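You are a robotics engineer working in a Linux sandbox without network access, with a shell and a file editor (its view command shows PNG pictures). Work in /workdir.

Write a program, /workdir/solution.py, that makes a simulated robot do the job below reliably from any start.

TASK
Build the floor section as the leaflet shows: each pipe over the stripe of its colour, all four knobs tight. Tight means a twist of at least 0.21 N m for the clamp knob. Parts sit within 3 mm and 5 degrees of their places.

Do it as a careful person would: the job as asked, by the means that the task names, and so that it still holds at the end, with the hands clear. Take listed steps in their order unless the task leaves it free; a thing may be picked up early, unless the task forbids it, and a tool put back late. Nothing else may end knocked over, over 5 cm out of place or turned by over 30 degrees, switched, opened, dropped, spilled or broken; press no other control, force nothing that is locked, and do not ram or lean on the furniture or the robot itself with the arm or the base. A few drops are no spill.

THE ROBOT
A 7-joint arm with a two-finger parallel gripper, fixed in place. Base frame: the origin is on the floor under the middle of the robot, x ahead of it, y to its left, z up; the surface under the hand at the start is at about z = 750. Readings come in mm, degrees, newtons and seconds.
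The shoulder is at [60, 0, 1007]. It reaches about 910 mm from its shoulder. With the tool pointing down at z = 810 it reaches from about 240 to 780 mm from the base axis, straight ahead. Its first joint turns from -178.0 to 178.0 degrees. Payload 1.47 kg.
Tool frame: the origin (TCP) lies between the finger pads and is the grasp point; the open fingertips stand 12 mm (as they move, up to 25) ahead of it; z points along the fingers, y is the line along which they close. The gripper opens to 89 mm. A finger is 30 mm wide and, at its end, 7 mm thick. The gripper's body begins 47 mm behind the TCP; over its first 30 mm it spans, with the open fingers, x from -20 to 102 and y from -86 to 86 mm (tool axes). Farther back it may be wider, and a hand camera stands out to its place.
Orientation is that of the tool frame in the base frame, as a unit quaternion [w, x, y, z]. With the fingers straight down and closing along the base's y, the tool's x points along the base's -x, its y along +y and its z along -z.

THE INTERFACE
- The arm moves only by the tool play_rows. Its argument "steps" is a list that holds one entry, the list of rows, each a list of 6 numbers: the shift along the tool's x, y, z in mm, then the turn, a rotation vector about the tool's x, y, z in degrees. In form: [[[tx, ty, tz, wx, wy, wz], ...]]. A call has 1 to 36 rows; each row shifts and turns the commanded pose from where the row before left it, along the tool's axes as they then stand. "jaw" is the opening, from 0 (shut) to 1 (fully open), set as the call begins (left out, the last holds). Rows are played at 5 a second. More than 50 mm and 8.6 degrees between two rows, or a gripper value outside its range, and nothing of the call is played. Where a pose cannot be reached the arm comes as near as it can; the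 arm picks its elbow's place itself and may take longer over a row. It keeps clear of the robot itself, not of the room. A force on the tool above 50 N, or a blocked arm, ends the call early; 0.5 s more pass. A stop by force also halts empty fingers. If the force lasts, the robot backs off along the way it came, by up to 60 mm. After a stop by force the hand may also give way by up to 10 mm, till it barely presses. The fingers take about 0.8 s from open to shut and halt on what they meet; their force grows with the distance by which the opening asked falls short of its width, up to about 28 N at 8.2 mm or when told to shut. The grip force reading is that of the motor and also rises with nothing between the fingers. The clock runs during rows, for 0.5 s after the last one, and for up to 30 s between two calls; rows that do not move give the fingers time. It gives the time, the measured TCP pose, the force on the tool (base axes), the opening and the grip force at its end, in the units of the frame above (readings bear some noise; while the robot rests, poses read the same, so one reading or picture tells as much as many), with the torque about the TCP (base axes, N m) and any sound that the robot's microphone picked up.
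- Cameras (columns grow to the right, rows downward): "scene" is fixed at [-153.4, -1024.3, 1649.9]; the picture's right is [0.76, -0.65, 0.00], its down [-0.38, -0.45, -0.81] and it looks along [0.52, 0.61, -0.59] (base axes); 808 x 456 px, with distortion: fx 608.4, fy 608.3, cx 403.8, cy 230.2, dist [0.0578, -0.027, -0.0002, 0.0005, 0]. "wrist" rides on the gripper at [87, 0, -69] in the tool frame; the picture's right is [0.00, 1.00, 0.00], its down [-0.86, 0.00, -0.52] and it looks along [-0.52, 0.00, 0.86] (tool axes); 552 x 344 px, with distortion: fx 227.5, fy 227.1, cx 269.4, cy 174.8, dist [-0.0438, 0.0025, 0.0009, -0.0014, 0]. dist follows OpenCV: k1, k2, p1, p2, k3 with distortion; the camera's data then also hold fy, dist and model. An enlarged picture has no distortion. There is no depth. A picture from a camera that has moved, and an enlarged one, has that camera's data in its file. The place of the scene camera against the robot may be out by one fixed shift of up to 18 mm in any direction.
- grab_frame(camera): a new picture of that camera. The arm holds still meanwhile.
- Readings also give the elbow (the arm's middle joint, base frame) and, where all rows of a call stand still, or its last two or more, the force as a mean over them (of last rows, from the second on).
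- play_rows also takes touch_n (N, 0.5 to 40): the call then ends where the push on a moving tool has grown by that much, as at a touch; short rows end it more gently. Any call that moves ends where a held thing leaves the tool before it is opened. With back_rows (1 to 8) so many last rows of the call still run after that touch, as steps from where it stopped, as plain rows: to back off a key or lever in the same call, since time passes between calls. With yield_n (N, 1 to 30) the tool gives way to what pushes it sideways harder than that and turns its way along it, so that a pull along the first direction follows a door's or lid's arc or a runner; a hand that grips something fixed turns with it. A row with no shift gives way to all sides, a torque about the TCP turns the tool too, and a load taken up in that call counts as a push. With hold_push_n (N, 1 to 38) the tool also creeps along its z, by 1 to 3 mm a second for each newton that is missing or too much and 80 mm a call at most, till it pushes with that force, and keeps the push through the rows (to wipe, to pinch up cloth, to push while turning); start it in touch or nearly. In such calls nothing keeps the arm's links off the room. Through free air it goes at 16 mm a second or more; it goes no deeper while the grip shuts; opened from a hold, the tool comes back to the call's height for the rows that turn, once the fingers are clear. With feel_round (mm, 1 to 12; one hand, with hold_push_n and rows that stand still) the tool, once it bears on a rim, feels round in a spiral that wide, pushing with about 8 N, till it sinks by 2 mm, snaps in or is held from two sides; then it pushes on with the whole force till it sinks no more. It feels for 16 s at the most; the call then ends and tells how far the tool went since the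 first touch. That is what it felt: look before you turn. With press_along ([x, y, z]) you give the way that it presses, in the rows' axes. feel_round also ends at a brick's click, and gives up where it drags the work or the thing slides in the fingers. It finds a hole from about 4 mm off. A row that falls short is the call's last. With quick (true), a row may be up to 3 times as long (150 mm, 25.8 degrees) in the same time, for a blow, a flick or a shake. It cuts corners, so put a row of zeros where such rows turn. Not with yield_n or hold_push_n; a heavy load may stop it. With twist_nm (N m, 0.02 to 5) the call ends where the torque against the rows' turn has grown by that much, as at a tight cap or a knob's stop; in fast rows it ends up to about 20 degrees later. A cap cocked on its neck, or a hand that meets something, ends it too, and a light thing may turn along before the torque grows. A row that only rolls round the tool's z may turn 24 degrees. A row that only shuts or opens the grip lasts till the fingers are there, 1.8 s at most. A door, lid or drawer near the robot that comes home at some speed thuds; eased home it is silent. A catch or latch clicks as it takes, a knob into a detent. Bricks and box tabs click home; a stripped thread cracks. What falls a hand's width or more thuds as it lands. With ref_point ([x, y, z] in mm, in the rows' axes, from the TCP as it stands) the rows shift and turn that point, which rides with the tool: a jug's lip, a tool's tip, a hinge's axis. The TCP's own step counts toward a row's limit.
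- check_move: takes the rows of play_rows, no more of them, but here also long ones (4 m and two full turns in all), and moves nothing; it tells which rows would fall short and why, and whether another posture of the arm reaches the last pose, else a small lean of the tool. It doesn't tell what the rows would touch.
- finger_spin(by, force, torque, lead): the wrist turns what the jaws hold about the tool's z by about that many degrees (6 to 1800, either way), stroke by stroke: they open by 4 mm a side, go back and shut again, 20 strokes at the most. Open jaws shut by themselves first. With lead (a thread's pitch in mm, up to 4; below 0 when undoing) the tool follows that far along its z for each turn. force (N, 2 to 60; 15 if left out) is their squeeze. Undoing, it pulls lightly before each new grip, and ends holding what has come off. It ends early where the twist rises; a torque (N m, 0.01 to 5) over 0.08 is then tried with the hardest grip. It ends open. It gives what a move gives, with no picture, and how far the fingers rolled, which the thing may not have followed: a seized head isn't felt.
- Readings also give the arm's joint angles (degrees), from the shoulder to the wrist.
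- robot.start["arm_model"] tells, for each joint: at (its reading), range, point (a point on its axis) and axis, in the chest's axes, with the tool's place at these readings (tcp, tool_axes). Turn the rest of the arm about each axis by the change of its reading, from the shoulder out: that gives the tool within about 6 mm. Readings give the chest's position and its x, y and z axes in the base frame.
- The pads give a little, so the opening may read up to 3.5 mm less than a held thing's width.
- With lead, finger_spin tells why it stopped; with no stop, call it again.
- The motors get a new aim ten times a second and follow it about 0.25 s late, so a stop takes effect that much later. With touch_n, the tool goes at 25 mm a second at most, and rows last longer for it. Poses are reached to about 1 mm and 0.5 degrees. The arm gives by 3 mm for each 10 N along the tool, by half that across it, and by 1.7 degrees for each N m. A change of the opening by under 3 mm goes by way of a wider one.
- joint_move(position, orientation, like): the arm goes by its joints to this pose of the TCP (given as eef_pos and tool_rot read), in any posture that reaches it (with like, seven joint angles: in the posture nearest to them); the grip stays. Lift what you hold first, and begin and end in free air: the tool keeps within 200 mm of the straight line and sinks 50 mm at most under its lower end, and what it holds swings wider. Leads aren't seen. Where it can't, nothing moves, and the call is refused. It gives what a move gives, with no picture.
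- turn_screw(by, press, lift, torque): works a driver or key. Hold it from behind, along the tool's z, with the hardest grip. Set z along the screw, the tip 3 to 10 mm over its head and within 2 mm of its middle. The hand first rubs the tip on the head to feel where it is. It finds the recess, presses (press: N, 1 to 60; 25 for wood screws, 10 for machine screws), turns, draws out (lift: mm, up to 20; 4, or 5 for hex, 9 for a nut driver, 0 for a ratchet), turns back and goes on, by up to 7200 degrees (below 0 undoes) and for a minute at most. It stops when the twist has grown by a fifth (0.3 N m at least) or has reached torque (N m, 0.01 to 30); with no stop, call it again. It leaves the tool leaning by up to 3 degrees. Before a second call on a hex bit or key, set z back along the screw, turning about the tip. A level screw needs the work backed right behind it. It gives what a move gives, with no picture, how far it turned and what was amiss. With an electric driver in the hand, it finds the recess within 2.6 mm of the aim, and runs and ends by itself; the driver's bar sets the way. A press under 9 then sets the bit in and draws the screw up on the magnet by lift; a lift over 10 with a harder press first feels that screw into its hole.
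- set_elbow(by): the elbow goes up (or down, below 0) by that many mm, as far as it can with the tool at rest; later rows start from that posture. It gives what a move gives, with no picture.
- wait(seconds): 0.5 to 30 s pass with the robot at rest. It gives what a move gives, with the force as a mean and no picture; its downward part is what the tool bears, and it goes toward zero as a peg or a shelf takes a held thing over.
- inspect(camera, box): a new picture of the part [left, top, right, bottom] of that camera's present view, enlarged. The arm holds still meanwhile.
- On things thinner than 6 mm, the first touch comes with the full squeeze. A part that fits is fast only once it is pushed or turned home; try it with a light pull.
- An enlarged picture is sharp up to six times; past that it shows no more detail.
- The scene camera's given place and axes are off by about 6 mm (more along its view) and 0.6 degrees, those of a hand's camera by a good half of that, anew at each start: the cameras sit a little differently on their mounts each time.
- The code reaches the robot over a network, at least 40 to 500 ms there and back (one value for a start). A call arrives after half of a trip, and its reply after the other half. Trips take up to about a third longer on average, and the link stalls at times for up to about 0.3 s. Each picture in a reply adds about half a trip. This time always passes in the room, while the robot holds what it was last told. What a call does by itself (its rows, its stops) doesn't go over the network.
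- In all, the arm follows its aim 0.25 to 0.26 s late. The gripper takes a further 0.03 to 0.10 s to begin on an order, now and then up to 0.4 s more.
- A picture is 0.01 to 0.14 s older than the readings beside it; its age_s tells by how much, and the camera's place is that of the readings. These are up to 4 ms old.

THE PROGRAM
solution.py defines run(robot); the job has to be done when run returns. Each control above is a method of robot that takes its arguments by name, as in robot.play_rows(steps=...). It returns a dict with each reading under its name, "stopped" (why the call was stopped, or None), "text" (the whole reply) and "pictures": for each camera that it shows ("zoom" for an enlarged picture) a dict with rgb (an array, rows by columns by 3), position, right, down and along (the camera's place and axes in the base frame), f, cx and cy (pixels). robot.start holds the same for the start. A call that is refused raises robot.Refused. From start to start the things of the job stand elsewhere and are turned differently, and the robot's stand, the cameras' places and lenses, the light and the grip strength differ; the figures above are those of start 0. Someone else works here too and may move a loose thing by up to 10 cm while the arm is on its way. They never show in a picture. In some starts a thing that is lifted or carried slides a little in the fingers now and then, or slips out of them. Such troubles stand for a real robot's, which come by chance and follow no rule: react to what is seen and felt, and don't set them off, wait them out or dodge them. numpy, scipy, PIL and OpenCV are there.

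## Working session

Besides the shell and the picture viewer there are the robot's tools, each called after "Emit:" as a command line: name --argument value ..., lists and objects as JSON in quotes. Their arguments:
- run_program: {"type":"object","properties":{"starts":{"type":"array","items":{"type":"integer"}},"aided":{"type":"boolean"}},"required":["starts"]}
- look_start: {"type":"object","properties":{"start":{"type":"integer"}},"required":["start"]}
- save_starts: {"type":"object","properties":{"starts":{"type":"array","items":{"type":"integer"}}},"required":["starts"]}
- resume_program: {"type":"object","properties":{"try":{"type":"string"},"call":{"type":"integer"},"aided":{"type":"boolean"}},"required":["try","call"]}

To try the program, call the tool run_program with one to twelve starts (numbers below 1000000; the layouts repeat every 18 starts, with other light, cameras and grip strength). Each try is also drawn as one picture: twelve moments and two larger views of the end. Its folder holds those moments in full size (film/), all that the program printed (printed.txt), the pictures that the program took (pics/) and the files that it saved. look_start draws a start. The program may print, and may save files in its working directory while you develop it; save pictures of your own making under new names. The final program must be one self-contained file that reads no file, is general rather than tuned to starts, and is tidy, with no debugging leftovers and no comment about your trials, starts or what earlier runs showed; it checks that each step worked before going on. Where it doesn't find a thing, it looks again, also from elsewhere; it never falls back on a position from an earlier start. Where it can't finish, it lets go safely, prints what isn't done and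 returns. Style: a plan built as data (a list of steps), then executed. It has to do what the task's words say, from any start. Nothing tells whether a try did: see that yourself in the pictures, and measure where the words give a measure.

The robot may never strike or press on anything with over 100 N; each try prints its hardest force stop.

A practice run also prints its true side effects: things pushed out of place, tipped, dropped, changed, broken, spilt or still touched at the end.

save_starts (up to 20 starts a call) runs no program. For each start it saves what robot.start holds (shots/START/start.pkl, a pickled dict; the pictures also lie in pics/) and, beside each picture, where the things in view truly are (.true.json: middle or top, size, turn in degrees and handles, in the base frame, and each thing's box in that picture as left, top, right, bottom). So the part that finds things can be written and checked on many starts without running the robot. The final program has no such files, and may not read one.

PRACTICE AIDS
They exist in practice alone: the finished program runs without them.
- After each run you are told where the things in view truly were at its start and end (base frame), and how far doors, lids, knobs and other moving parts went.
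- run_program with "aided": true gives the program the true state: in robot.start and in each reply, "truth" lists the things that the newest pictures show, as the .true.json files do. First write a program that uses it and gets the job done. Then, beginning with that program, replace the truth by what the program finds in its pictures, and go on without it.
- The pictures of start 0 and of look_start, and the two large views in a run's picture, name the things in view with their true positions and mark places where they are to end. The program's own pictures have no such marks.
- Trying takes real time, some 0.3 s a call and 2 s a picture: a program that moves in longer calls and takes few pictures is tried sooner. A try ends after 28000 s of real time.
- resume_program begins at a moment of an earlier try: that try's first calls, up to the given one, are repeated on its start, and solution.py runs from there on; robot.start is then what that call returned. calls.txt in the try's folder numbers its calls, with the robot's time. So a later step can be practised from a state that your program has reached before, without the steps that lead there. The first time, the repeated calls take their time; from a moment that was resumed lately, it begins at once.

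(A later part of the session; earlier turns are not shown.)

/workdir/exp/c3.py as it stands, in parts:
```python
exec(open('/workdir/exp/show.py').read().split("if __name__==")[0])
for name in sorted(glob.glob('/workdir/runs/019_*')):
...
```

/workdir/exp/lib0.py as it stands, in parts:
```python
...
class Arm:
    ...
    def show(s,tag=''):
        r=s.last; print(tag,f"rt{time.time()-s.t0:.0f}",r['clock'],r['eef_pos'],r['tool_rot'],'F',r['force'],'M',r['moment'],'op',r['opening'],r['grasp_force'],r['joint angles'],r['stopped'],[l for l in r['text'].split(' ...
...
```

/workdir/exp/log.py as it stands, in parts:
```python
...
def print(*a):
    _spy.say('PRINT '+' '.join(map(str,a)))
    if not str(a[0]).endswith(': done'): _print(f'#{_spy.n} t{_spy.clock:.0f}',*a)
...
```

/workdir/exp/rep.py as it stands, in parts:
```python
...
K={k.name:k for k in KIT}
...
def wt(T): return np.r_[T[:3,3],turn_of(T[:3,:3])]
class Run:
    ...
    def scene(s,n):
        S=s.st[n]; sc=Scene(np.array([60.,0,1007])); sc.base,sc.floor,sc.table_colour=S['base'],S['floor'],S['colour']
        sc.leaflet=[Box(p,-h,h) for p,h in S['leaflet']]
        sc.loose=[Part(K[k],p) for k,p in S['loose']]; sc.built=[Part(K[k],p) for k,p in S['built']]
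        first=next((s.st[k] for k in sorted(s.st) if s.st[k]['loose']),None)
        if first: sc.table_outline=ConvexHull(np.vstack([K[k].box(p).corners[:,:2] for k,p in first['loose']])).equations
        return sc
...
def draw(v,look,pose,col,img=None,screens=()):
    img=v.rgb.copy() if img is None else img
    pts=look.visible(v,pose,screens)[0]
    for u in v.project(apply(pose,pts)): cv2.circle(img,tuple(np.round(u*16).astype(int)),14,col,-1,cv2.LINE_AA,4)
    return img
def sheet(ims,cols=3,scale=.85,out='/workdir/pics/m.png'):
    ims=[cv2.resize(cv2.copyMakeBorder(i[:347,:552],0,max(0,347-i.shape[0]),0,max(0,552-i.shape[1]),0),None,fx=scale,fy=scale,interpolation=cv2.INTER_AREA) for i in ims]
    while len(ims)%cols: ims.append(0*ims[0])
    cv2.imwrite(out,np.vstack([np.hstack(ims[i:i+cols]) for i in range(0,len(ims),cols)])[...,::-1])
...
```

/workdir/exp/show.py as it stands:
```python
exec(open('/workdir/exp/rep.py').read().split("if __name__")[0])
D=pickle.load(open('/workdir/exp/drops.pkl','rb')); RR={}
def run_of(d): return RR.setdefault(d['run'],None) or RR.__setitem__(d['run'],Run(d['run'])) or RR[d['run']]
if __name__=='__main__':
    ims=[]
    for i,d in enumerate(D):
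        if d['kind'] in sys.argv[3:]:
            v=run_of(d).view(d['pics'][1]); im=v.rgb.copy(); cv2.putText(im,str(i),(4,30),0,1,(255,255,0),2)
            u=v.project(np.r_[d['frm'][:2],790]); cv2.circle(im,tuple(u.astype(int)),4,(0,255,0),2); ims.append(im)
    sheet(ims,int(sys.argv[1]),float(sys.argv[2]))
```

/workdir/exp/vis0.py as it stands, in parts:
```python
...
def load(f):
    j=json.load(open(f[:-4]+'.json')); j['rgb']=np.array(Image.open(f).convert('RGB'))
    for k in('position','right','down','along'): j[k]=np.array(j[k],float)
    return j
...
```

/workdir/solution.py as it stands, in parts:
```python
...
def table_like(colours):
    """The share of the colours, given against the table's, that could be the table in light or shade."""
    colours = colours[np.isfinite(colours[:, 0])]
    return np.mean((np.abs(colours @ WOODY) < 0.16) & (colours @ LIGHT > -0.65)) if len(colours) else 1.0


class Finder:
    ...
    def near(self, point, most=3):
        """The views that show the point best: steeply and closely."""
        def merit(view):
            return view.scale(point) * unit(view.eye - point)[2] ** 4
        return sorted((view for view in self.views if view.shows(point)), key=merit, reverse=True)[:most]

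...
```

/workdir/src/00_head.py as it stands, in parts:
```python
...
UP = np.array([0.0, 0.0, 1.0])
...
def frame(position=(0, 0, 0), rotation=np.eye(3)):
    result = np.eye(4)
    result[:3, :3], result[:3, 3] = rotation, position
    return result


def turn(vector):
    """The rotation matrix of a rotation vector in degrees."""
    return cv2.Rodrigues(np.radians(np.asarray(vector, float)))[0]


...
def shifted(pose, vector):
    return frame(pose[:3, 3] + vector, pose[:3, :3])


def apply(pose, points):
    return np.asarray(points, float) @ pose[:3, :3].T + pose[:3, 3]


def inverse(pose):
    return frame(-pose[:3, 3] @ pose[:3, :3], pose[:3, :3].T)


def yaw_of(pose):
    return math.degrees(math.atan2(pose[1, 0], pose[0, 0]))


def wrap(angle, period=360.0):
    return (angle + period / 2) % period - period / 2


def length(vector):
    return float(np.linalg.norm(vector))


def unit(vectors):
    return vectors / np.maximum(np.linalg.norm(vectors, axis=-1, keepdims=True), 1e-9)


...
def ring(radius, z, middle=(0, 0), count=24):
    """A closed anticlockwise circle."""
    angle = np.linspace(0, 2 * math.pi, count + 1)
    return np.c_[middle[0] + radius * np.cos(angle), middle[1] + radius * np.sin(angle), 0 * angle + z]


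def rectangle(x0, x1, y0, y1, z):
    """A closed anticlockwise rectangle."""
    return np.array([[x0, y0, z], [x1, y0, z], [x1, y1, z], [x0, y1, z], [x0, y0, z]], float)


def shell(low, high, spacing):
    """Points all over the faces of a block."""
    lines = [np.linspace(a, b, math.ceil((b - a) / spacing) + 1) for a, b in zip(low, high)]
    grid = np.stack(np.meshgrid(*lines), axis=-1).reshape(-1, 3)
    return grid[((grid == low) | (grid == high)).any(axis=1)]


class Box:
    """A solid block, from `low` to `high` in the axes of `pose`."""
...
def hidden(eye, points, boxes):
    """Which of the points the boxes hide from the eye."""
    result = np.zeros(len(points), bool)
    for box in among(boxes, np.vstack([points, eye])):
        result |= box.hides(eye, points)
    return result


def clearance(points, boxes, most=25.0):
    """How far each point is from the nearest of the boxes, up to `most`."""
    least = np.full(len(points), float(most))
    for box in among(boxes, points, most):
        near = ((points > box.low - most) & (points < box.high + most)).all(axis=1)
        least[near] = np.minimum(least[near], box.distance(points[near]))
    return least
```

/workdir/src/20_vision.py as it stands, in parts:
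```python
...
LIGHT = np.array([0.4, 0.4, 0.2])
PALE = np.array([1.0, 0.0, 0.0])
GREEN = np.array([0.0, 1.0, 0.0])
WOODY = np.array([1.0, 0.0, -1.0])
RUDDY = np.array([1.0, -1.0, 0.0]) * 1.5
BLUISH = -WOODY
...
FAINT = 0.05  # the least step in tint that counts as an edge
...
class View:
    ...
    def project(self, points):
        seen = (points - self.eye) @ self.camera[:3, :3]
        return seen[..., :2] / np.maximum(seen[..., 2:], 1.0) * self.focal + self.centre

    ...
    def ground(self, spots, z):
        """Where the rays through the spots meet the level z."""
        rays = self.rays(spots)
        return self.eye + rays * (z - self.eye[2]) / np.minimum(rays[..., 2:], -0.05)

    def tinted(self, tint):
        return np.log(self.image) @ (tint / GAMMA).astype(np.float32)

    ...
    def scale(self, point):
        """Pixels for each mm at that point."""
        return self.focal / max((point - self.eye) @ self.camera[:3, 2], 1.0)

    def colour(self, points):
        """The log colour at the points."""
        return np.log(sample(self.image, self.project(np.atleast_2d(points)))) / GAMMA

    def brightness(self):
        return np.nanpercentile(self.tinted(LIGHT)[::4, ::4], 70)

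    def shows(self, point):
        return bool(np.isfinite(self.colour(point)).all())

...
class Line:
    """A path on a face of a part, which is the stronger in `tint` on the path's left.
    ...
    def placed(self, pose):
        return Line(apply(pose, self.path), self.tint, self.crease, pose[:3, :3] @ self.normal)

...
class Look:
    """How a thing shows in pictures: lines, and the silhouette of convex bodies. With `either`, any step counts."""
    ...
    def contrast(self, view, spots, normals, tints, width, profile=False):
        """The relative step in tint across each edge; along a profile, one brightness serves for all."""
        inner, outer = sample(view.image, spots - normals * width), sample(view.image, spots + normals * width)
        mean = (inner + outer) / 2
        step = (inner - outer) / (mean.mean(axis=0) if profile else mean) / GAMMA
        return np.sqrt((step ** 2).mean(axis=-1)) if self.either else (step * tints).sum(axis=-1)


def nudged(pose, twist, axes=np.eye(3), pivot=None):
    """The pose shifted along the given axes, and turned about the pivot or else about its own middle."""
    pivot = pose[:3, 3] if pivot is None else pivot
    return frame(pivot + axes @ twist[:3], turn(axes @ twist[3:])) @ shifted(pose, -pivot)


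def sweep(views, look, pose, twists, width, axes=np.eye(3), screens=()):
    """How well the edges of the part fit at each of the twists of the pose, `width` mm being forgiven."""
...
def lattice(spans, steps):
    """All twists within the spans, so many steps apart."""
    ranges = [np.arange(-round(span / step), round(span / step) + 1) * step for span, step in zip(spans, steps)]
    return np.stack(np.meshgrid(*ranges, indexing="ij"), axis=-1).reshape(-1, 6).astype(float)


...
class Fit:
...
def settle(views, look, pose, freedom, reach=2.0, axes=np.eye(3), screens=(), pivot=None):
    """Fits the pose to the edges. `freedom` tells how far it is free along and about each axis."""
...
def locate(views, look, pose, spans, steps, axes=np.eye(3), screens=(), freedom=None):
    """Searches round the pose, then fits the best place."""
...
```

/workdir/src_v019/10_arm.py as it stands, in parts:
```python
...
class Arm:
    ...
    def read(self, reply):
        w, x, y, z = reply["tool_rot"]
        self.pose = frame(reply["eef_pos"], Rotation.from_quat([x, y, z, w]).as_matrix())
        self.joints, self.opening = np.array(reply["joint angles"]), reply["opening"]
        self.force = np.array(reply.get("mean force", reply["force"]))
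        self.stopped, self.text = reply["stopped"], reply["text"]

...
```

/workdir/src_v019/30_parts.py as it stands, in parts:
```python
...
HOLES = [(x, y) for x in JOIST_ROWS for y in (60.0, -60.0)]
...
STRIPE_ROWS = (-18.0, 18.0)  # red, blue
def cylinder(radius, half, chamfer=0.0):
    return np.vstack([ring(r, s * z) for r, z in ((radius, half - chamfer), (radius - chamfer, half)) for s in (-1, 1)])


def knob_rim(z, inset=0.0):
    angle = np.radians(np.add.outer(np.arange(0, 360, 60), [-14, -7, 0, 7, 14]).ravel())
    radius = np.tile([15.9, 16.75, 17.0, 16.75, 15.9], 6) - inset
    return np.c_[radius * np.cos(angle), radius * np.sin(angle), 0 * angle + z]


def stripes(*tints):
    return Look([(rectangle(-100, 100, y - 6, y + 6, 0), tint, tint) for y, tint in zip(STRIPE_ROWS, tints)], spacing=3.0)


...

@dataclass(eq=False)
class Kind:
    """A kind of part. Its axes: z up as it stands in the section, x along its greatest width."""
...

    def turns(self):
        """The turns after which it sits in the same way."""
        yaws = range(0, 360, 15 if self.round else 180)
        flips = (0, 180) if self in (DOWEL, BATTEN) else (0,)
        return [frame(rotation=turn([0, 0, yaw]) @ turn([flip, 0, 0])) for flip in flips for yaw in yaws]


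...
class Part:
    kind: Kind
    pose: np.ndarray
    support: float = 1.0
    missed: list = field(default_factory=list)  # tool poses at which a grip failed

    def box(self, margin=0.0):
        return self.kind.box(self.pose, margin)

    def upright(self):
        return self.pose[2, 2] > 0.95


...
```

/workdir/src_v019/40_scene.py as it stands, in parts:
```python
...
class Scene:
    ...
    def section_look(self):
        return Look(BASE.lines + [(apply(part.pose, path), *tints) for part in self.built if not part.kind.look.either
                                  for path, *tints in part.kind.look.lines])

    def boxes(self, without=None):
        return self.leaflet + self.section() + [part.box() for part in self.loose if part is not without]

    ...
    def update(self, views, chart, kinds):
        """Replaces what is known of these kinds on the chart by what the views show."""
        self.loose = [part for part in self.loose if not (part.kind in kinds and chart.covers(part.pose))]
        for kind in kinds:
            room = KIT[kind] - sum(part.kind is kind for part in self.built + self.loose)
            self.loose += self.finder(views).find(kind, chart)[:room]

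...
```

View /workdir/pics/m.png

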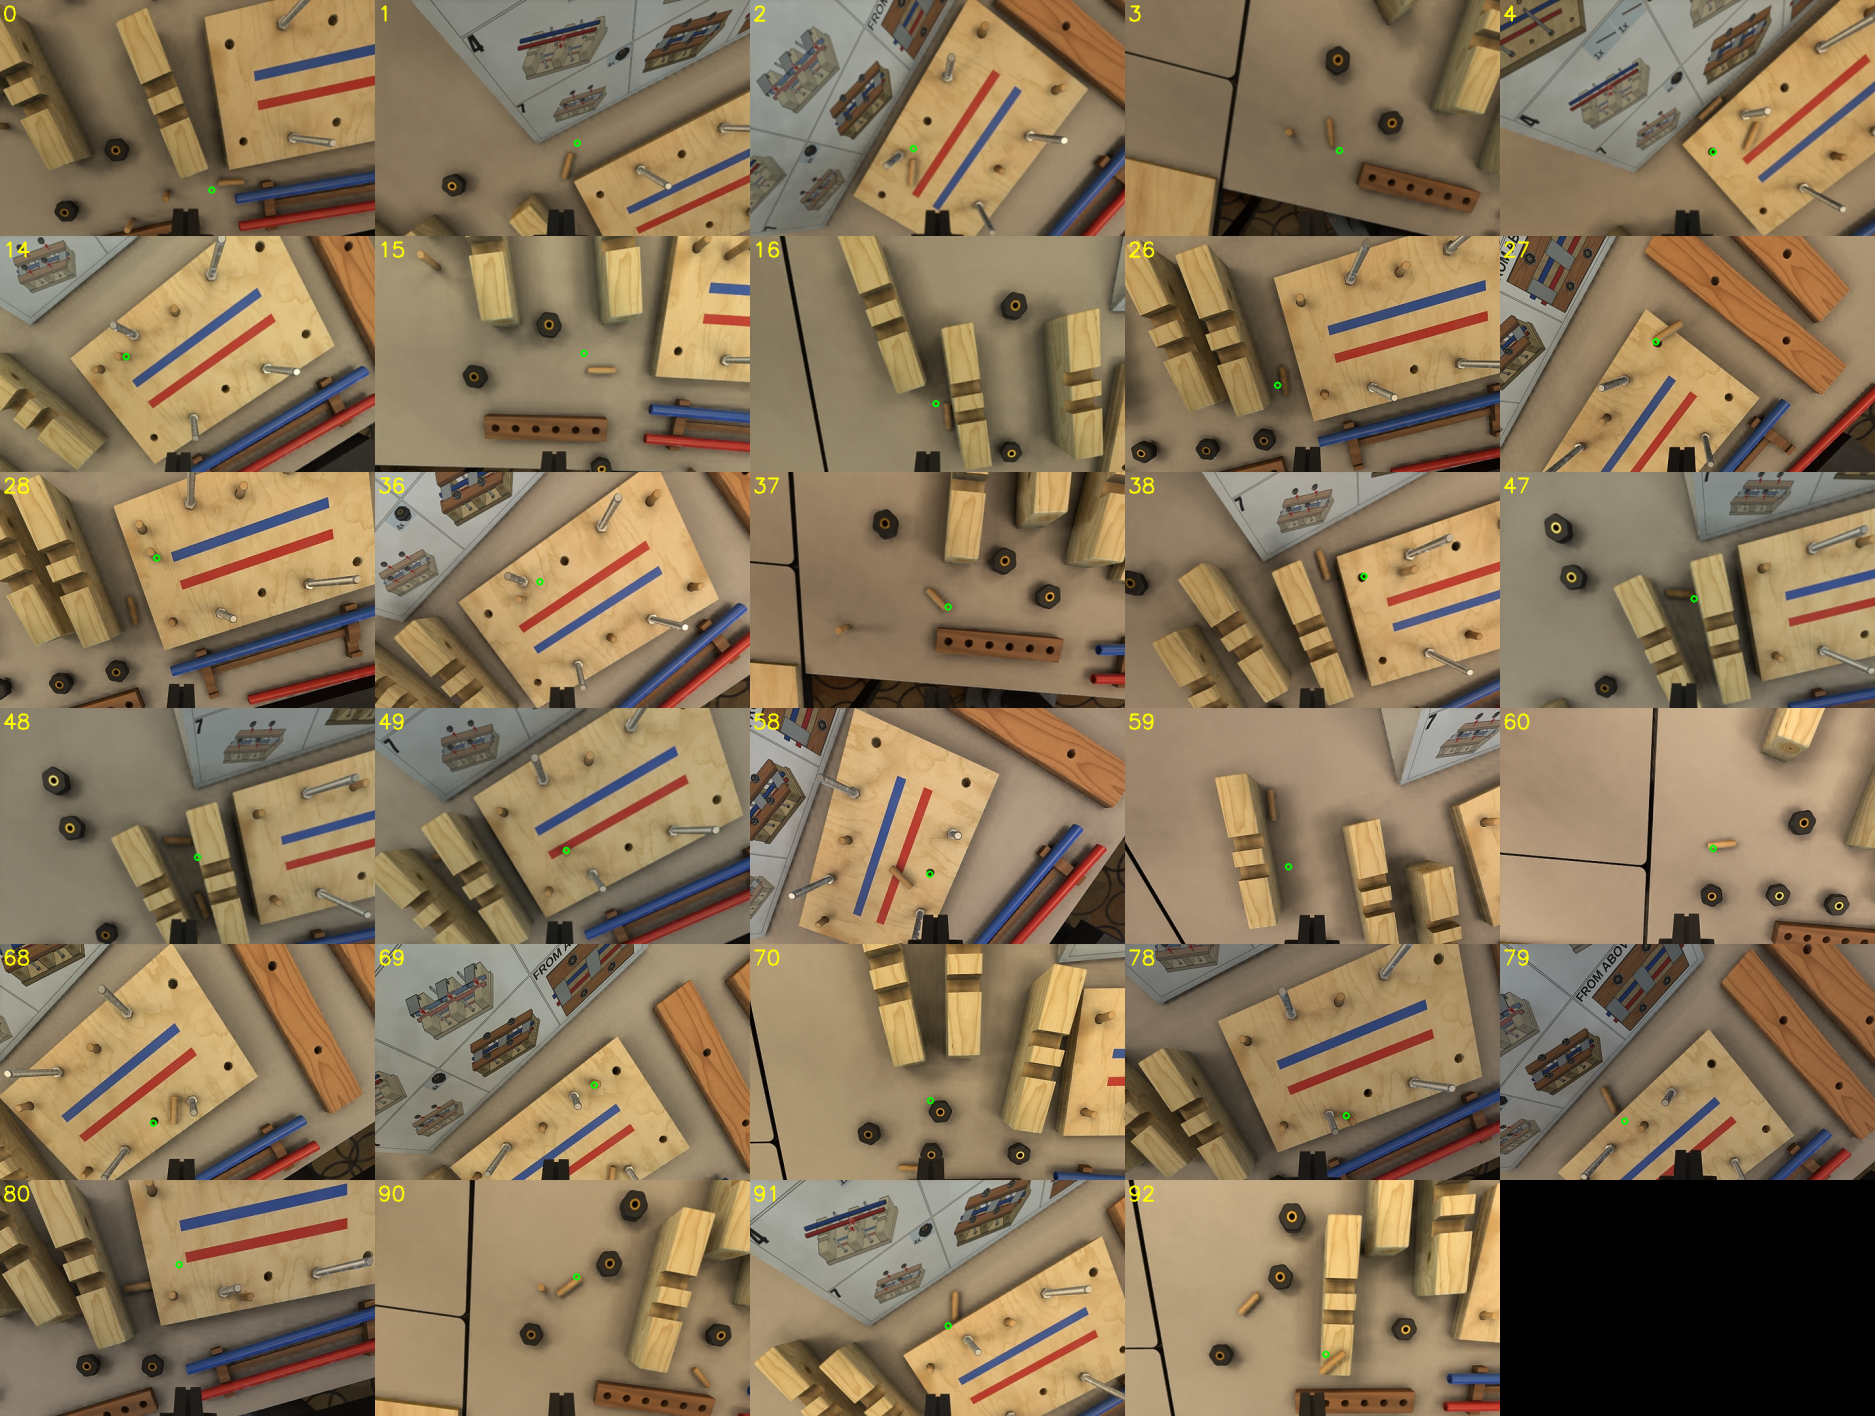

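```bash
cd /workdir && python3 - <<'E'
s=open('src/30_parts.py').read()
a=s.index('def stripes('); b=s.index('@dataclass(eq=False)\nclass Part:')
s=s[:a]+'''def turned(*vectors):
    """The pose after these turns, each about the axes that the one before has left."""
    return frame(rotation=functools.reduce(np.matmul, map(turn, vectors), np.eye(3)))


def faces(lines, *poses):
    return [line.placed(pose) for pose in poses for line in lines]


def slab(x, y, z, *tints):
    return Line(rectangle(-x, x, -y, y, z), *tints)


def bores(radius, z, middles):
    return [Line(ring(radius, z, middle, 16)[::-1]) for middle in middles]


def stripes(*tints):
    return [Line(rectangle(-100, 100, y - 6, y + 6, 0), tint, tint) for y, tint in zip(STRIPE_ROWS, tints)]


AS_IT_IS, OVER = turned(), turned([180, 0, 0])
SIDES = turned([90, 0, 0]), turned([0, 0, 180], [90, 0, 0])
ENDS = turned([0, 90, 0]), turned([0, -90, 0])

STRIPES = Look(stripes(RUDDY, BLUISH), spacing=3.0)
BASE = Look(stripes(-GREEN, -GREEN) + [slab(150, 95, 0, PALE)] + bores(6.2, 0, HOLES))
HOLE = Look([Line(ring(6.2, -2, count=32)[::-1])])  # in the axes of a seated dowel
LEAFLET = Look(bodies=[np.array([[x, y, z] for x, z in ((0, 0), (150, 260)) for y in (-210, 210)], float)], tint=BLUISH)

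JOIST_TOP = [Line(rectangle(a, b, -18.7, 18.7, 31.5), PALE, PALE) for a, b in ((-92.4, -26.6), (-9.4, 9.4), (26.6, 92.4))]
JOIST_SIDE = Line(np.array([[x, y, 19] for x, y in [
    (-92.5, -31), (92.5, -31), (92.5, 31), (26.6, 31), (26.6, 14.5), (9.4, 14.5), (9.4, 31),
    (-9.4, 31), (-9.4, 14.5), (-26.6, 14.5), (-26.6, 31), (-92.5, 31), (-92.5, -31)]]))
JOIST_FACES = (JOIST_TOP + faces([JOIST_SIDE], *SIDES) + faces([slab(31, 18.7, 93)], *ENDS)
               + faces([slab(92.4, 18.7, 31.5)] + bores(6.2, 31.5, [(-60, 0), (60, 0)]), OVER))
GUARD_TOP = [slab(39.8, 21.6, 9.25)]
GUARD_LEGS = [Line(rectangle(x, x + 12, y, y + 2.5, 9.25)) for x in (-40, 28) for y in (-22, 19.5)]
GUARD_FACES = GUARD_TOP + faces([slab(39.8, 21.6, -7.5)] + GUARD_LEGS, OVER)
BATTEN_TOP = [slab(149.7, 24.75, 9, RUDDY)] + bores(5.5, 9, [(-60, 0), (60, 0)])
BATTEN_FACES = faces(BATTEN_TOP, AS_IT_IS, OVER) + faces([slab(149.7, 8.75, 25)], *SIDES)
KNOB_BODIES = [np.vstack([knob_rim(9.6, 1.5), knob_rim(8.1), knob_rim(-1.2), knob_rim(-2.6, 1.5)]), cylinder(10, 4) - 6 * UP]
KNOB_RING = [Line(ring(6.2, 10, count=20), PALE, PALE), Line(ring(4.05, 10, count=12)[::-1], PALE, PALE)]


@dataclass(eq=False)
class Kind:
    """A kind of part. Its axes: z up as it stands in the section, x along its greatest width."""
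    name: str
    size: tuple
    shade: tuple            # (tint, least, most): its colour against the table's
    look: Look              # as it stands upright
    all_round: Look = None  # as it lies any way, if that is another
    strips: tuple = ()      # its long faces: (width, their height over its middle, its turn when they face up)
    round: bool = False     # about its z
    depth: float = 12.0     # how far the fingertips reach down its sides
    offsets: tuple = (0,)   # where along it the fingers may take hold, the best first
    entry: float = 18.0     # how far above its seat it first meets the section
    drop: float = 0.0       # how far above its seat it may be let go
    rolls: tuple = (0,)     # how far the hand may roll about its x to take it

    def box(self, pose, margin=0.0):
        half = np.divide(self.size, 2) + margin
        return Box(pose, -half, half)

    def points(self):
        """Points on its outside."""
        half = np.divide(self.size, 2)
        return np.vstack(self.look.bodies) if self.round else shell(-half, half, 8)

    def turns(self):
        """The turns after which it sits in the same way."""
        yaws = range(0, 360, 15 if self.round else 180)
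        return [turned([0, 0, yaw], [flip, 0, 0]) for flip in ((0, 180) if self in (DOWEL, BATTEN) else (0,)) for yaw in yaws]


DOWEL = Kind("dowel", (10, 10, 40), (WOODY, 0.2, 1.3), Look(bodies=[cylinder(4.8, 20, 1)], tint=WOODY, spacing=2.0),
             strips=[(9.6, 0, ENDS[0])], round=True, depth=17, offsets=(11, -11), drop=7)
JOIST = Kind("joist", (186, 38, 63), (WOODY, 0.03, 0.7), Look(JOIST_TOP), Look(JOIST_FACES, either=True, spacing=5.0),
             strips=[(37.4, 31.5, AS_IT_IS), (37.4, 31.5, OVER), (62, 19, SIDES[0]), (62, 19, turned([-90, 0, 0]))],
             depth=28, offsets=(0, 35, -35, 65, -65), entry=22)
RED_PIPE, BLUE_PIPE = (
    Kind(name, (320, 16, 16), (tint, 0.6, 9), Look(bodies=[cylinder(8, 160)[:, ::-1]], tint=tint, spacing=3.0),
         strips=[(16, 0, AS_IT_IS)], offsets=(74, -74, 140, -140), entry=17, rolls=(0, 12, -12, 24, -24))
    for name, tint in (("red pipe", RUDDY), ("blue pipe", BLUISH)))
GUARD = Kind("guard", (80, 44, 18.5), (WOODY, -1, 0.3), Look(GUARD_TOP, either=True, spacing=3.0),
             Look(GUARD_FACES, either=True, spacing=3.0), strips=[(43.2, 9.25, AS_IT_IS), (43.2, -7.5, OVER)],
             depth=5, offsets=(0, 20, -20), entry=17, drop=2.5)
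BATTEN = Kind("batten", (300, 50, 18), (RUDDY, 0.2, 1.0), Look(BATTEN_TOP, spacing=5.0),
              Look(BATTEN_FACES, either=True, spacing=5.0), strips=[(49.5, 9, AS_IT_IS), (17.5, 25, SIDES[0])],
              offsets=(0, 25, -25, 90, -90), entry=28)
KNOB = Kind("knob", (33, 33, 20), (LIGHT, -9, -0.4), Look(KNOB_RING, KNOB_BODIES, -LIGHT, spacing=2.0),
            round=True, entry=10, drop=7.5)
HOLDER = Kind("dowel holder", (185, 34, 23), (RUDDY, 0.2, 1.2), Look([slab(92.5, 17, 11.5, RUDDY)]),
              strips=[(34, 11.5, AS_IT_IS)])
KIT = {JOIST: 3, BATTEN: 2, RED_PIPE: 1, BLUE_PIPE: 1, HOLDER: 1, GUARD: 3, KNOB: 4, DOWEL: 6}


'''+s[b:]
s=s.replace('''    support: float = 1.0
    missed''','''    missed''')
s=s.replace('''        return self.pose[2, 2] > 0.95
''','''        return self.pose[2, 2] > 0.995

    def look(self):
        return self.kind.look if self.upright() else self.kind.all_round or self.kind.look
''')
open('src/30_parts.py','w').write(s)
E
cat > src/35_find.py <<'E'

# ----------------------------------------------------------------------------- finding things

def clarity(view, ends):
    """How clearly the view shows an edge along each of the lines; NaN where it can't tell."""
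    spots = view.project(ends[:, :1] + (ends[:, 1:] - ends[:, :1]) * np.linspace(0.1, 0.9, 8)[:, None])
    normals = unit(spots[:, -1:] - spots[:, :1])[..., ::-1] * [1, -1]
    step = Look(either=True).contrast(view, spots, normals, None, 1.5)
    return (step / (step + 3 * FAINT)).mean(axis=1)


def matched_edges(one, two):
    """The lines in space that would explain a straight edge in each of the two views."""
    rays = [view.rays(view.segments) for view in (one, two)]
    planes = [unit(np.cross(pair[:, 0], pair[:, 1])) for pair in rays]
    i, j = np.nonzero(np.abs(planes[0] @ planes[1].T - 0.74) < 0.25)  # neither the same plane nor opposed

    def cut(view, pairs, other, normals):
        reach = (normals @ (other.eye - view.eye))[:, None] / ((pairs * normals[:, None]).sum(axis=2) + 1e-9)
        return view.eye + pairs * reach.clip(0, 2000)[..., None]

    first, second = cut(one, rays[0][i], two, planes[1][j]), cut(two, rays[1][j], one, planes[0][i])
    way = first[:, 1:] - first[:, :1]
    shares = (((second - first[:, :1]) * way).sum(axis=2) / ((way ** 2).sum(axis=2) + 1e-9)).clip(0, 1)
    shared = (shares[:, 1] - shares[:, 0]) * np.linalg.norm(way[:, 0], axis=1)
    return (first[:, :1] + way * shares[..., None])[shared > 12]


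def between_edges(ends, worth, width, size):
    """The strips of that width and at most that size that lie between two of the lines.

    Gives, the worthiest first, the pose of each and how far along it the middle of the whole may lie.
    """
    ways, middles = unit(ends[:, 1] - ends[:, 0]), ends.mean(axis=1)
    spans = np.linalg.norm(ends[:, 1] - ends[:, 0], axis=1)
    i, j = np.nonzero(np.triu(np.abs(ways @ ways.T) > 0.99, 1))
    x = unit(ways[i] * spans[i, None] ** 2 + ways[j] * (spans[j] ** 2 * np.sign((ways[i] * ways[j]).sum(axis=1)))[:, None])
    along = ((np.concatenate([ends[i], ends[j]], axis=1) - middles[i, None]) * x[:, None]).sum(axis=2)
    across = middles[j] - middles[i] - x * along[:, 2:].mean(axis=1, keepdims=True)
    slack = size - np.ptp(along, axis=1)
    fits = (np.abs(np.linalg.norm(across, axis=1) - width) < 2.2 + width / 40) & (slack > -6)
    for k in sorted(np.flatnonzero(fits), key=lambda k: -worth[i[k]] * worth[j[k]]):
        z = unit(np.cross(x[k], across[k]))
        z = z if z[2] > 0 else -z
        middle = middles[i[k]] + across[k] / 2 + x[k] * (along[k].min() + along[k].max()) / 2
        yield worth[i[k]] * worth[j[k]], frame(middle, np.c_[x[k], np.cross(z, x[k]), z]), max(slack[k], 0) / 2 + 3


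def blobs(view, tint, radius, z):
    """The spots where a patch of about that radius at that height stands out in the tint, the clearest first."""
    image = view.tinted(tint)
    seen, size = np.isfinite(image), 0.6 * radius * view.scale(view.ground(view.centre, z))
    inner, outer = (cv2.GaussianBlur(np.nan_to_num(image), (0, 0), blur)
                    / cv2.GaussianBlur(seen.astype(np.float32), (0, 0), blur).clip(1e-3) for blur in (size, 2 * size))
    score = np.where(seen, inner - outer, 0)
    rows, columns = np.nonzero((score >= cv2.dilate(score, np.ones((7, 7)))) & (score > 0.015))
    return np.c_[columns, rows][np.argsort(-score[rows, columns])].astype(float)


def towards(axis, goal):
    """The least rotation that takes the axis to the goal."""
    return turn(unit(np.cross(axis, goal) + [1e-9, 0, 0]) * math.degrees(math.acos(np.clip(axis @ goal, -1, 1))))


def table_like(colours):
    """The share of the colours, given against the table's, that could be the table in light or shade."""
    colours = colours[np.isfinite(colours[:, 0])]
    return np.mean((np.abs(colours @ WOODY) < 0.16) & (colours @ LIGHT > -0.65)) if len(colours) else 1.0


class Finder:
    """Finds parts in a set of views, beside what the scene already holds."""

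    def __init__(self, views, scene, without=None):
        self.views, self.scene, self.screens = views, scene, scene.boxes(without)

    def near(self, point, most=4):
        """The views that show the point best: steeply and closely."""
        def merit(view):
            return view.scale(point) * unit(view.eye - point)[2] ** 4
        return sorted((view for view in self.views if view.shows(point)), key=merit, reverse=True)[:most]

    def open_to(self, view, points):
        """Which of the points are in free space over the table, and not hidden from the view."""
        heights = points[:, 2] - self.scene.floor
        free = (heights > 0) & (heights < 200) & (np.abs(points[:, 0] - 540) < 400) & (np.abs(points[:, 1]) < 850)
        free[free] = (clearance(points[free], self.screens, 2) > 1.2) & ~hidden(view.eye, points[free], self.screens)
        return free

    def rated(self, ends, sources):
        """The lines that are free of known things, and their worth: their length, as far as other views bear them out."""
        for view in sources:
            ends = ends[self.open_to(view, ends.mean(axis=1))]
        if not len(ends):
            return ends, np.zeros(0)
        votes = np.array([np.where(hidden(view.eye, ends.mean(axis=1), self.screens), np.nan, clarity(view, ends))
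                          for view in self.views if view not in sources] + [np.full(len(ends), 0.3)])
        return ends, np.nanmean(votes, axis=0) ** 2 * np.linalg.norm(ends[:, 1] - ends[:, 0], axis=1)

    @functools.cached_property
    def edges(self):
        """Lines in space that two views show, with their worth."""
        found = [self.rated(matched_edges(*pair), pair) for pair in itertools.combinations(self.views, 2)
                 if pair[0].shows(pair[1].ground(pair[1].centre, self.scene.floor))]
        ends, worth = (np.concatenate(column) for column in zip((np.zeros((0, 2, 3)), np.zeros(0)), *found))
        best = np.argsort(-worth)[:1500]
        return ends[best], worth[best]

    def strip_guesses(self, kind):
        """Poses at which a long face of the part lies between two edges: edges in space, or level ones seen once."""
        guesses, size = [], max(kind.size)
        for width, height, turn_up in kind.strips:
            found = list(itertools.islice(between_edges(*self.edges, width, size), 400))
            for view, z in itertools.product(self.views, self.scene.levels(kind)):
                top = z + height - apply(turn_up, kind.points())[:, 2].min()
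                found += between_edges(*self.rated(view.ground(view.segments, top), [view]), width, size)
            kept = []
            for _, pose, slack in sorted(found, key=lambda item: -item[0]):
                if not height:
                    pose = frame(pose[:3, 3], turn([0, 0, yaw_of(pose)]) @ turn([0, -math.degrees(math.asin(pose[2, 0])), 0]))
                if not any(abs(pose[:3, 2] @ other[:3, 2]) > 0.98 and abs(pose[:3, 0] @ other[:3, 0]) > 0.997
                           and (np.abs(apply(inverse(other), pose[:3, 3])) < [reach, 4, 5]).all() for other, reach in kept):
                    kept.append((pose, slack))
                if len(kept) >= 6 + len(self.views):
                    break
            guesses += [(pose @ frame([0, 0, -height]) @ turn_up, slack) for pose, slack in kept]
        return guesses

    def blob_guesses(self, kind, tint):
        """Places at which patches of the part's colour and size are seen."""
        rays = []
        for view in self.views:
            spots = blobs(view, tint, kind.size[0] / 2, self.scene.floor + 20)
            rays.append(view.rays(spots[~hidden(view.eye, view.ground(spots, self.scene.floor + 10), self.scene.leaflet)][:25]))
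        found = []
        for view, own in zip(self.views, rays):
            for ray in own:
                points = view.eye + ray * ((np.arange(5, 125, 3) + self.scene.floor - view.eye[2]) / ray[2])[:, None]
                votes = np.where(self.open_to(view, points), 0, -9) - 0.002 * np.arange(len(points))
                for other, theirs in zip(self.views, rays):
                    if other is not view and len(theirs):
                        votes += np.exp(-(np.linalg.norm(np.cross(points[:, None] - other.eye, theirs), axis=2).min(axis=1) / 4) ** 2)
                found.append((votes.max(), points[votes.argmax()]))
        kept = []
        for votes, point in sorted(found, key=lambda item: -item[0]):
            if votes > -1 and all(length(point - other) > 8 for other in kept):
                kept.append(point)
        return kept[:6 + len(self.views)]

    def slid(self, kind, pose, slack):
        """The fit of a part that may lie anywhere within the slack along its length."""
        part, views = Part(kind, pose), self.near(pose[:3, 3])
        spans = np.eye(6)[np.argmax(kind.size)] * slack
        return locate(views, kind.all_round or kind.look, pose, spans, [2] * 6, pose[:3, :3], self.screens, [3, 3, 3, 6, 3, 3])

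    def tumbled(self, kind, point):
        """The fits of a knob at about that point, for the ways it could be turned that match best."""
        views, shifts = self.near(point), lattice([6, 6, 6, 0, 0, 0], [3] * 6)
        tried = []
        for tilt, step in ((0, 360), (25, 60), (50, 30), (90, 30), (135, 45), (180, 360)):
            for yaw, spin in itertools.product(range(0, 360, step), (0, 30)):
                pose = frame(point) @ turned([0, 0, yaw], [0, tilt, 0], [0, 0, spin])
                scores = sweep(views, kind.look, pose, shifts, 2, screens=self.screens)
                tried.append((scores.max(), nudged(pose, shifts[scores.argmax()])))
        tried.sort(key=lambda item: -item[0])
        poses = [pose for _, pose in tried[:3]] + [next(pose for _, pose in tried if pose[2, 2] * sign > 0.99) for sign in (1, -1)]
        return [settle(views, kind.look, pose, [3, 3, 3, 12, 12, 20], 3, pose[:3, :3], self.screens) for pose in poses]

    def rough_fits(self, kind):
        fits = [self.slid(kind, *guess) for guess in self.strip_guesses(kind)]
        if kind is KNOB:
            fits += [fit for point in self.blob_guesses(kind, -LIGHT) for fit in self.tumbled(kind, point)]
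        if kind is DOWEL:
            fits += [locate(self.near(point), kind.look, frame([*point[:2], self.scene.level_under(point) + 20]),
                            [8, 8, 0, 0, 0, 0], [1] * 6, screens=self.screens) for point in self.blob_guesses(kind, WOODY)]
        return fits

    def refit(self, part, span=4.0):
        """The fit of a part that may have been shifted and turned a little on its support."""
        swing = 30 if part.kind is KNOB else min(20, math.degrees(1.5 * span / max(part.kind.size[:2])))
        if part.kind is DOWEL:
            swing = 0 if abs(part.pose[2, 2]) > 0.9 else 15
        return locate(self.near(part.pose[:3, 3]), part.look(), part.pose, [span, span, 0, 0, 0, swing],
                      [span / 4, span / 4, 1, 1, 1, max(swing / 6, 0.3)], screens=self.screens)

    def finished(self, kind, fit):
        """The fit made exact, and level where the part lies flat on the table or the base."""
        views, look = self.near(fit.pose[:3, 3]), kind.all_round or kind.look
        for reach in (3, 2):
            fit = settle(views, look, fit.pose, [3, 3, 3, 6, 4, 4], reach, fit.pose[:3, :3], self.screens)
        pose = kind.plain(fit.pose)
        rising = np.abs(pose[2, :3]).argmax()
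        flat = frame(pose[:3, 3], towards(pose[:3, rising] * np.sign(pose[2, rising]), UP) @ pose[:3, :3])
        gap = apply(flat, kind.points())[:, 2].min() - self.scene.level_under(pose[:3, 3])
        if abs(gap) < 4 and np.abs(apply(flat, kind.points()) - apply(pose, kind.points())).max() < 5:
            levelled = self.refit(Part(kind, shifted(flat, -gap * UP)), 2)
            if levelled.support > fit.support - 0.1:
                return Fit(levelled.pose, max(levelled.support, fit.support), fit.count)
        return Fit(pose, fit.support, fit.count)

    def coloured(self, kind, pose):
        """Whether the views show the part's colour at the pose."""
        tint, least, most = kind.shade
        inside = apply(pose, np.outer(np.linspace(-0.4, 0.4, 9), np.diag(kind.size)[np.argmax(kind.size)]))
        shades = np.concatenate([np.zeros(0)] + [
            (view.colour(inside) - view.brightness() - self.scene.table_colour)[~hidden(view.eye, inside, self.screens)] @ tint
            for view in self.near(pose[:3, 3])])
        shades = shades[np.isfinite(shades)]
        return len(shades) > 0 and least < np.median(shades) < most

    def possible(self, kind, pose):
        """Whether the part rests on something there without cutting into anything."""
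        points = apply(pose, kind.points())
        gap = min(points[:, 2].min() - self.scene.floor, clearance(points, self.screens).min())
        return -5 < gap < 14 and clearance(pose[None, :3, 3], self.screens)[0] > 0

    def find(self, kind, most):
        """Up to so many parts of that kind, the surest first."""
        rough = [fit for fit in self.rough_fits(kind) if fit.support > 0.35 and self.coloured(kind, fit.pose)]
        fits = [self.finished(kind, fit) for fit in sorted(rough, key=Fit.merit, reverse=True)[:8 + 4 * most]]
        parts = []
        for fit in sorted(fits, key=Fit.merit, reverse=True):
            if len(parts) < most and fit.support > 0.6 and fit.count > 20 and self.possible(kind, fit.pose):
                parts.append(Part(kind, fit.pose))
                parts[-1].fit = fit
                self.screens = self.screens + [parts[-1].box()]
        return parts
E
python3 - <<'E'
s=open('/workdir/src/30_parts.py').read()
s=s.replace('''    def turns(self):''','''    def plain(self, pose):
        """Of the poses that are all one for this kind, the one that is nearest to upright."""
        if self in (DOWEL, BATTEN) and pose[2, 2] < 0:
            pose = pose @ OVER
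        if self in (RED_PIPE, BLUE_PIPE):
            return pose @ turned([math.degrees(math.atan2(-pose[2, 1], pose[2, 2])), 0, 0])
        if self is DOWEL or (self is KNOB and abs(pose[2, 2]) < 0.95):
            spin, step = math.degrees(math.atan2(pose[2, 1], pose[2, 0])), 60 if self is KNOB else 1e-6
            return pose @ turned([0, 0, round((spin - 30) / step) * step])
        return pose

    def turns(self):''').replace("round((spin - 30) / step) * step","spin - wrap(spin - 90, step) - 90")
open('/workdir/src/30_parts.py','w').write(s)
s=open('/workdir/src/40_scene.py').read()
s=s.replace('''        return Look(BASE.lines + [(apply(part.pose, path), *tints) for part in self.built if not part.kind.look.either
                                  for path, *tints in part.kind.look.lines])
''','''        return Look(BASE.lines + [line.placed(part.pose) for part in self.built if not part.kind.look.either
                                  for line in part.kind.look.lines])

    def levels(self, kind):
        """The heights at which a part of that kind is apt to lie flat."""
        return [self.floor] + [self.base[2, 3]] * (max(kind.size) < 100)

    def level_under(self, point):
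        on_base = (np.abs(apply(inverse(self.base), point)[:2]) < [150, 95]).all()
        return self.base[2, 3] if on_base else self.floor
''')
open('/workdir/src/40_scene.py','w').write(s)
E
cat > exp/f1.py <<'E'
exec(open('/workdir/exp/show.py').read().split("if __name__==")[0])
import time,os
from multiprocessing import Pool
def job(i):
    d=D[i]; R=run_of(d); ns=d['pics'][:4]; sc=R.scene(ns[0]); kind=K[d['kind']]
    sc.loose=[p for p in sc.loose if p.kind is not HOLDER]
    views=[R.view(n) for n in ns]; t=time.process_time()
    F=Finder(views,sc); parts=F.find(kind,3); t=time.process_time()-t
    im=views[1].rgb.copy(); out=f'{i} {t:.0f}s'
    for p,c in zip(parts,((0,255,0),(255,0,255),(0,255,255))):
        draw(views[1],p.look(),p.pose,c,im); out+=f' | {p.fit.support:.2f} n{p.fit.count} {p.pose[:3,3].round().astype(int)} t{math.degrees(math.acos(np.clip(p.pose[2,2],-1,1))):.0f}'
        for T in d['true']:
            if length(p.pose[:3,3]-T['centre'])<15: out+=f' e{length(p.pose[:3,3]-T["centre"]):.1f}'
    cv2.putText(im,str(i),(4,30),0,1,(255,255,0),2)
    return out,im,[p.pose for p in parts]
if __name__=='__main__':
    ids=[i for i,d in enumerate(D) if d['kind'] in sys.argv[3:] or str(i) in sys.argv[3:]]
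    res=Pool(2).map(job,ids,1)
    for r in res: print(r[0])
    found=pickle.load(open('/workdir/exp/found.pkl','rb')) if os.path.exists('/workdir/exp/found.pkl') else {}
    found.update({i:r[2] for i,r in zip(ids,res)}); pickle.dump(found,open('/workdir/exp/found.pkl','wb'))
    sheet([r[1] for r in res],int(sys.argv[1]),float(sys.argv[2]))
E
export OMP_NUM_THREADS=1; time python3 exp/f1.py 5 .68 joist batten "blue pipe"
```

```text
5 1s
6 1s
9 1s | 0.96 n648 [ 414 -406  759] t0
17 2s | 0.97 n585 [556 429 781] t0
18 1s
21 1s
29 1s
32 2s | 0.97 n663 [ 479 -232  758] t3
39 2s
40 1s | 0.97 n621 [394  18 770] t2 e1.8
43 1s | 0.93 n666 [ 640 -190  777] t0
50 1s | 1.00 n369 [471 325 782] t0 e0.6
51 1s
53 1s | 0.93 n912 [298  25 768] t4
61 1s | 0.90 n564 [552 278 795] t9 e2.8
62 1s | 1.00 n615 [349 -84 770] t2 e1.2
64 1s
71 3s | 0.90 n529 [560 427 782] t0 e0.7
72 1s
75 1s
81 3s
82 1s
85 1s
93 2s | 0.64 n357 [310 320 779] t176
94 1s
97 1s
real	0m17.891s
user	0m32.826s
sys	0m0.583s
```

```bash
cd /workdir && cat > exp/f2.py <<'E'
exec(open('/workdir/exp/show.py').read().split("if __name__==")[0])
ims=[]
for i in map(int,sys.argv[1:]):
    d=D[i]; R=run_of(d); ns=d['pics'][:4]; sc=R.scene(ns[0]); kind=K[d['kind']]; sc.loose=[p for p in sc.loose if p.kind is not HOLDER]
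    views=[R.view(n) for n in ns]; F=Finder(views,sc); v=views[1]
    im=v.rgb.copy(); ends,w=F.edges
    for e,x in list(zip(ends,w))[:150]:
        u=v.project(e); h=np.clip((e[:,2].mean()-750)/130,0,1); cv2.line(im,tuple(u[0].astype(int)),tuple(u[1].astype(int)),(255*h,255*(1-h),255),1,cv2.LINE_AA)
    ims.append(im)
    fits=sorted(F.rough_fits(kind),key=Fit.merit,reverse=True); print(i,len(ends),len(fits),[len(x.segments) for x in views])
    im=v.rgb.copy()
    for f,c in list(zip(fits,((0,255,0),(255,0,255),(0,255,255))))[::-1]:
        g=F.finished(kind,f); draw(v,kind.all_round or kind.look,g.pose,c,im)
        print('   ',f'{f.support:.2f} {f.count} -> {g.support:.2f} {g.count}',wt(g.pose),F.coloured(kind,f.pose),F.possible(kind,g.pose))
    ims.append(im)
sheet(ims,4,.85)
E
export OMP_NUM_THREADS=1; python3 exp/f2.py 5 6 21 81 39 93 64 18
```

```text
5 472 40 [200, 189, 150, 156]
    1.00 419 -> 1.00 419 [586.8 143.  769.1  87.   27.1  27.1] True False
    1.00 419 -> 1.00 419 [586.8 143.  769.1  87.   27.1  27.1] True False
    1.00 419 -> 1.00 419 [586.8 143.  769.1  87.   27.1  27.1] True False
6 904 10 [456, 479, 476, 448]
    0.07 111 -> 0.09 111 [ 633.6 -104.9  849.2   -4.1   65.2    6.4] False False
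    0.19 140 -> 0.16 141 [ 443.  -196.3  879.    78.5   29.6 -119.1] False False
    0.20 133 -> 0.01 84 [277.7 -36.6 758.1   0.    0.   88.9] False True
21 1175 20 [470, 485, 503, 426]
    0.54 679 -> 0.55 603 [248.6  40.6 745.4  -2.9   6.  -94.2] False False
    0.54 906 -> 0.57 891 [225.2   5.  751.9   5.8  -6.9 -93.5] False False
    0.65 654 -> 0.67 574 [266.6 156.6 759.6 -23.9 -94.  123.1] False False
81 988 40 [583, 614, 633, 622]
    0.47 404 -> 0.46 404 [501.4 -94.2 770.1   9.9 123.8 129.2] False False
    0.49 568 -> 0.47 337 [ 492.8 -146.1  785.4   -0.6    9.7  177.3] True False
    0.57 593 -> 0.50 416 [ 451.2 -145.1  784.3    3.5  178.8  -11.1] True False
39 704 40 [301, 279, 307, 286]
    0.99 426 -> 0.99 426 [571.  346.9 769.1   3.4 125.7 125.7] True False
    0.99 426 -> 0.99 426 [571.  346.9 769.1   3.4 125.7 125.7] True False
    0.99 426 -> 0.99 426 [571.  346.9 769.1   3.4 125.7 125.7] True False
93 517 40 [255, 297, 204, 343]
    0.62 467 -> 0.63 467 [ 481.8  256.   781.5 -177.3   31.    -0. ] True False
    0.92 395 -> 0.95 395 [481.8 256.  781.5   0.    0.  -19.8] True False
    0.95 395 -> 0.95 395 [481.8 256.  781.5   0.    0.  -19.8] True False
64 708 20 [267, 467, 260, 479]
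    0.56 462 -> 0.58 464 [ 455.  -285.9  768.1   19.4  108.7  119.7] True False
    0.59 463 -> 0.60 466 [ 454.4 -286.4  766.3   20.1  110.6  118.4] True False
    0.58 597 -> 0.58 604 [ 454.7 -267.3  762.4    1.5   -4.8  157.3] True False
18 862 10 [428, 429, 471, 419]
    0.08 213 -> 0.09 222 [468.7  12.7 935.2 -51.3  66.7  62.2] False False
    0.13 236 -> 0.13 235 [569.2 -43.  830.6  23.1  56.3 -40.5] False False
    0.13 157 -> 0.19 148 [400.8 -34.1 956.3  12.4 -74.   16.2] False True
```

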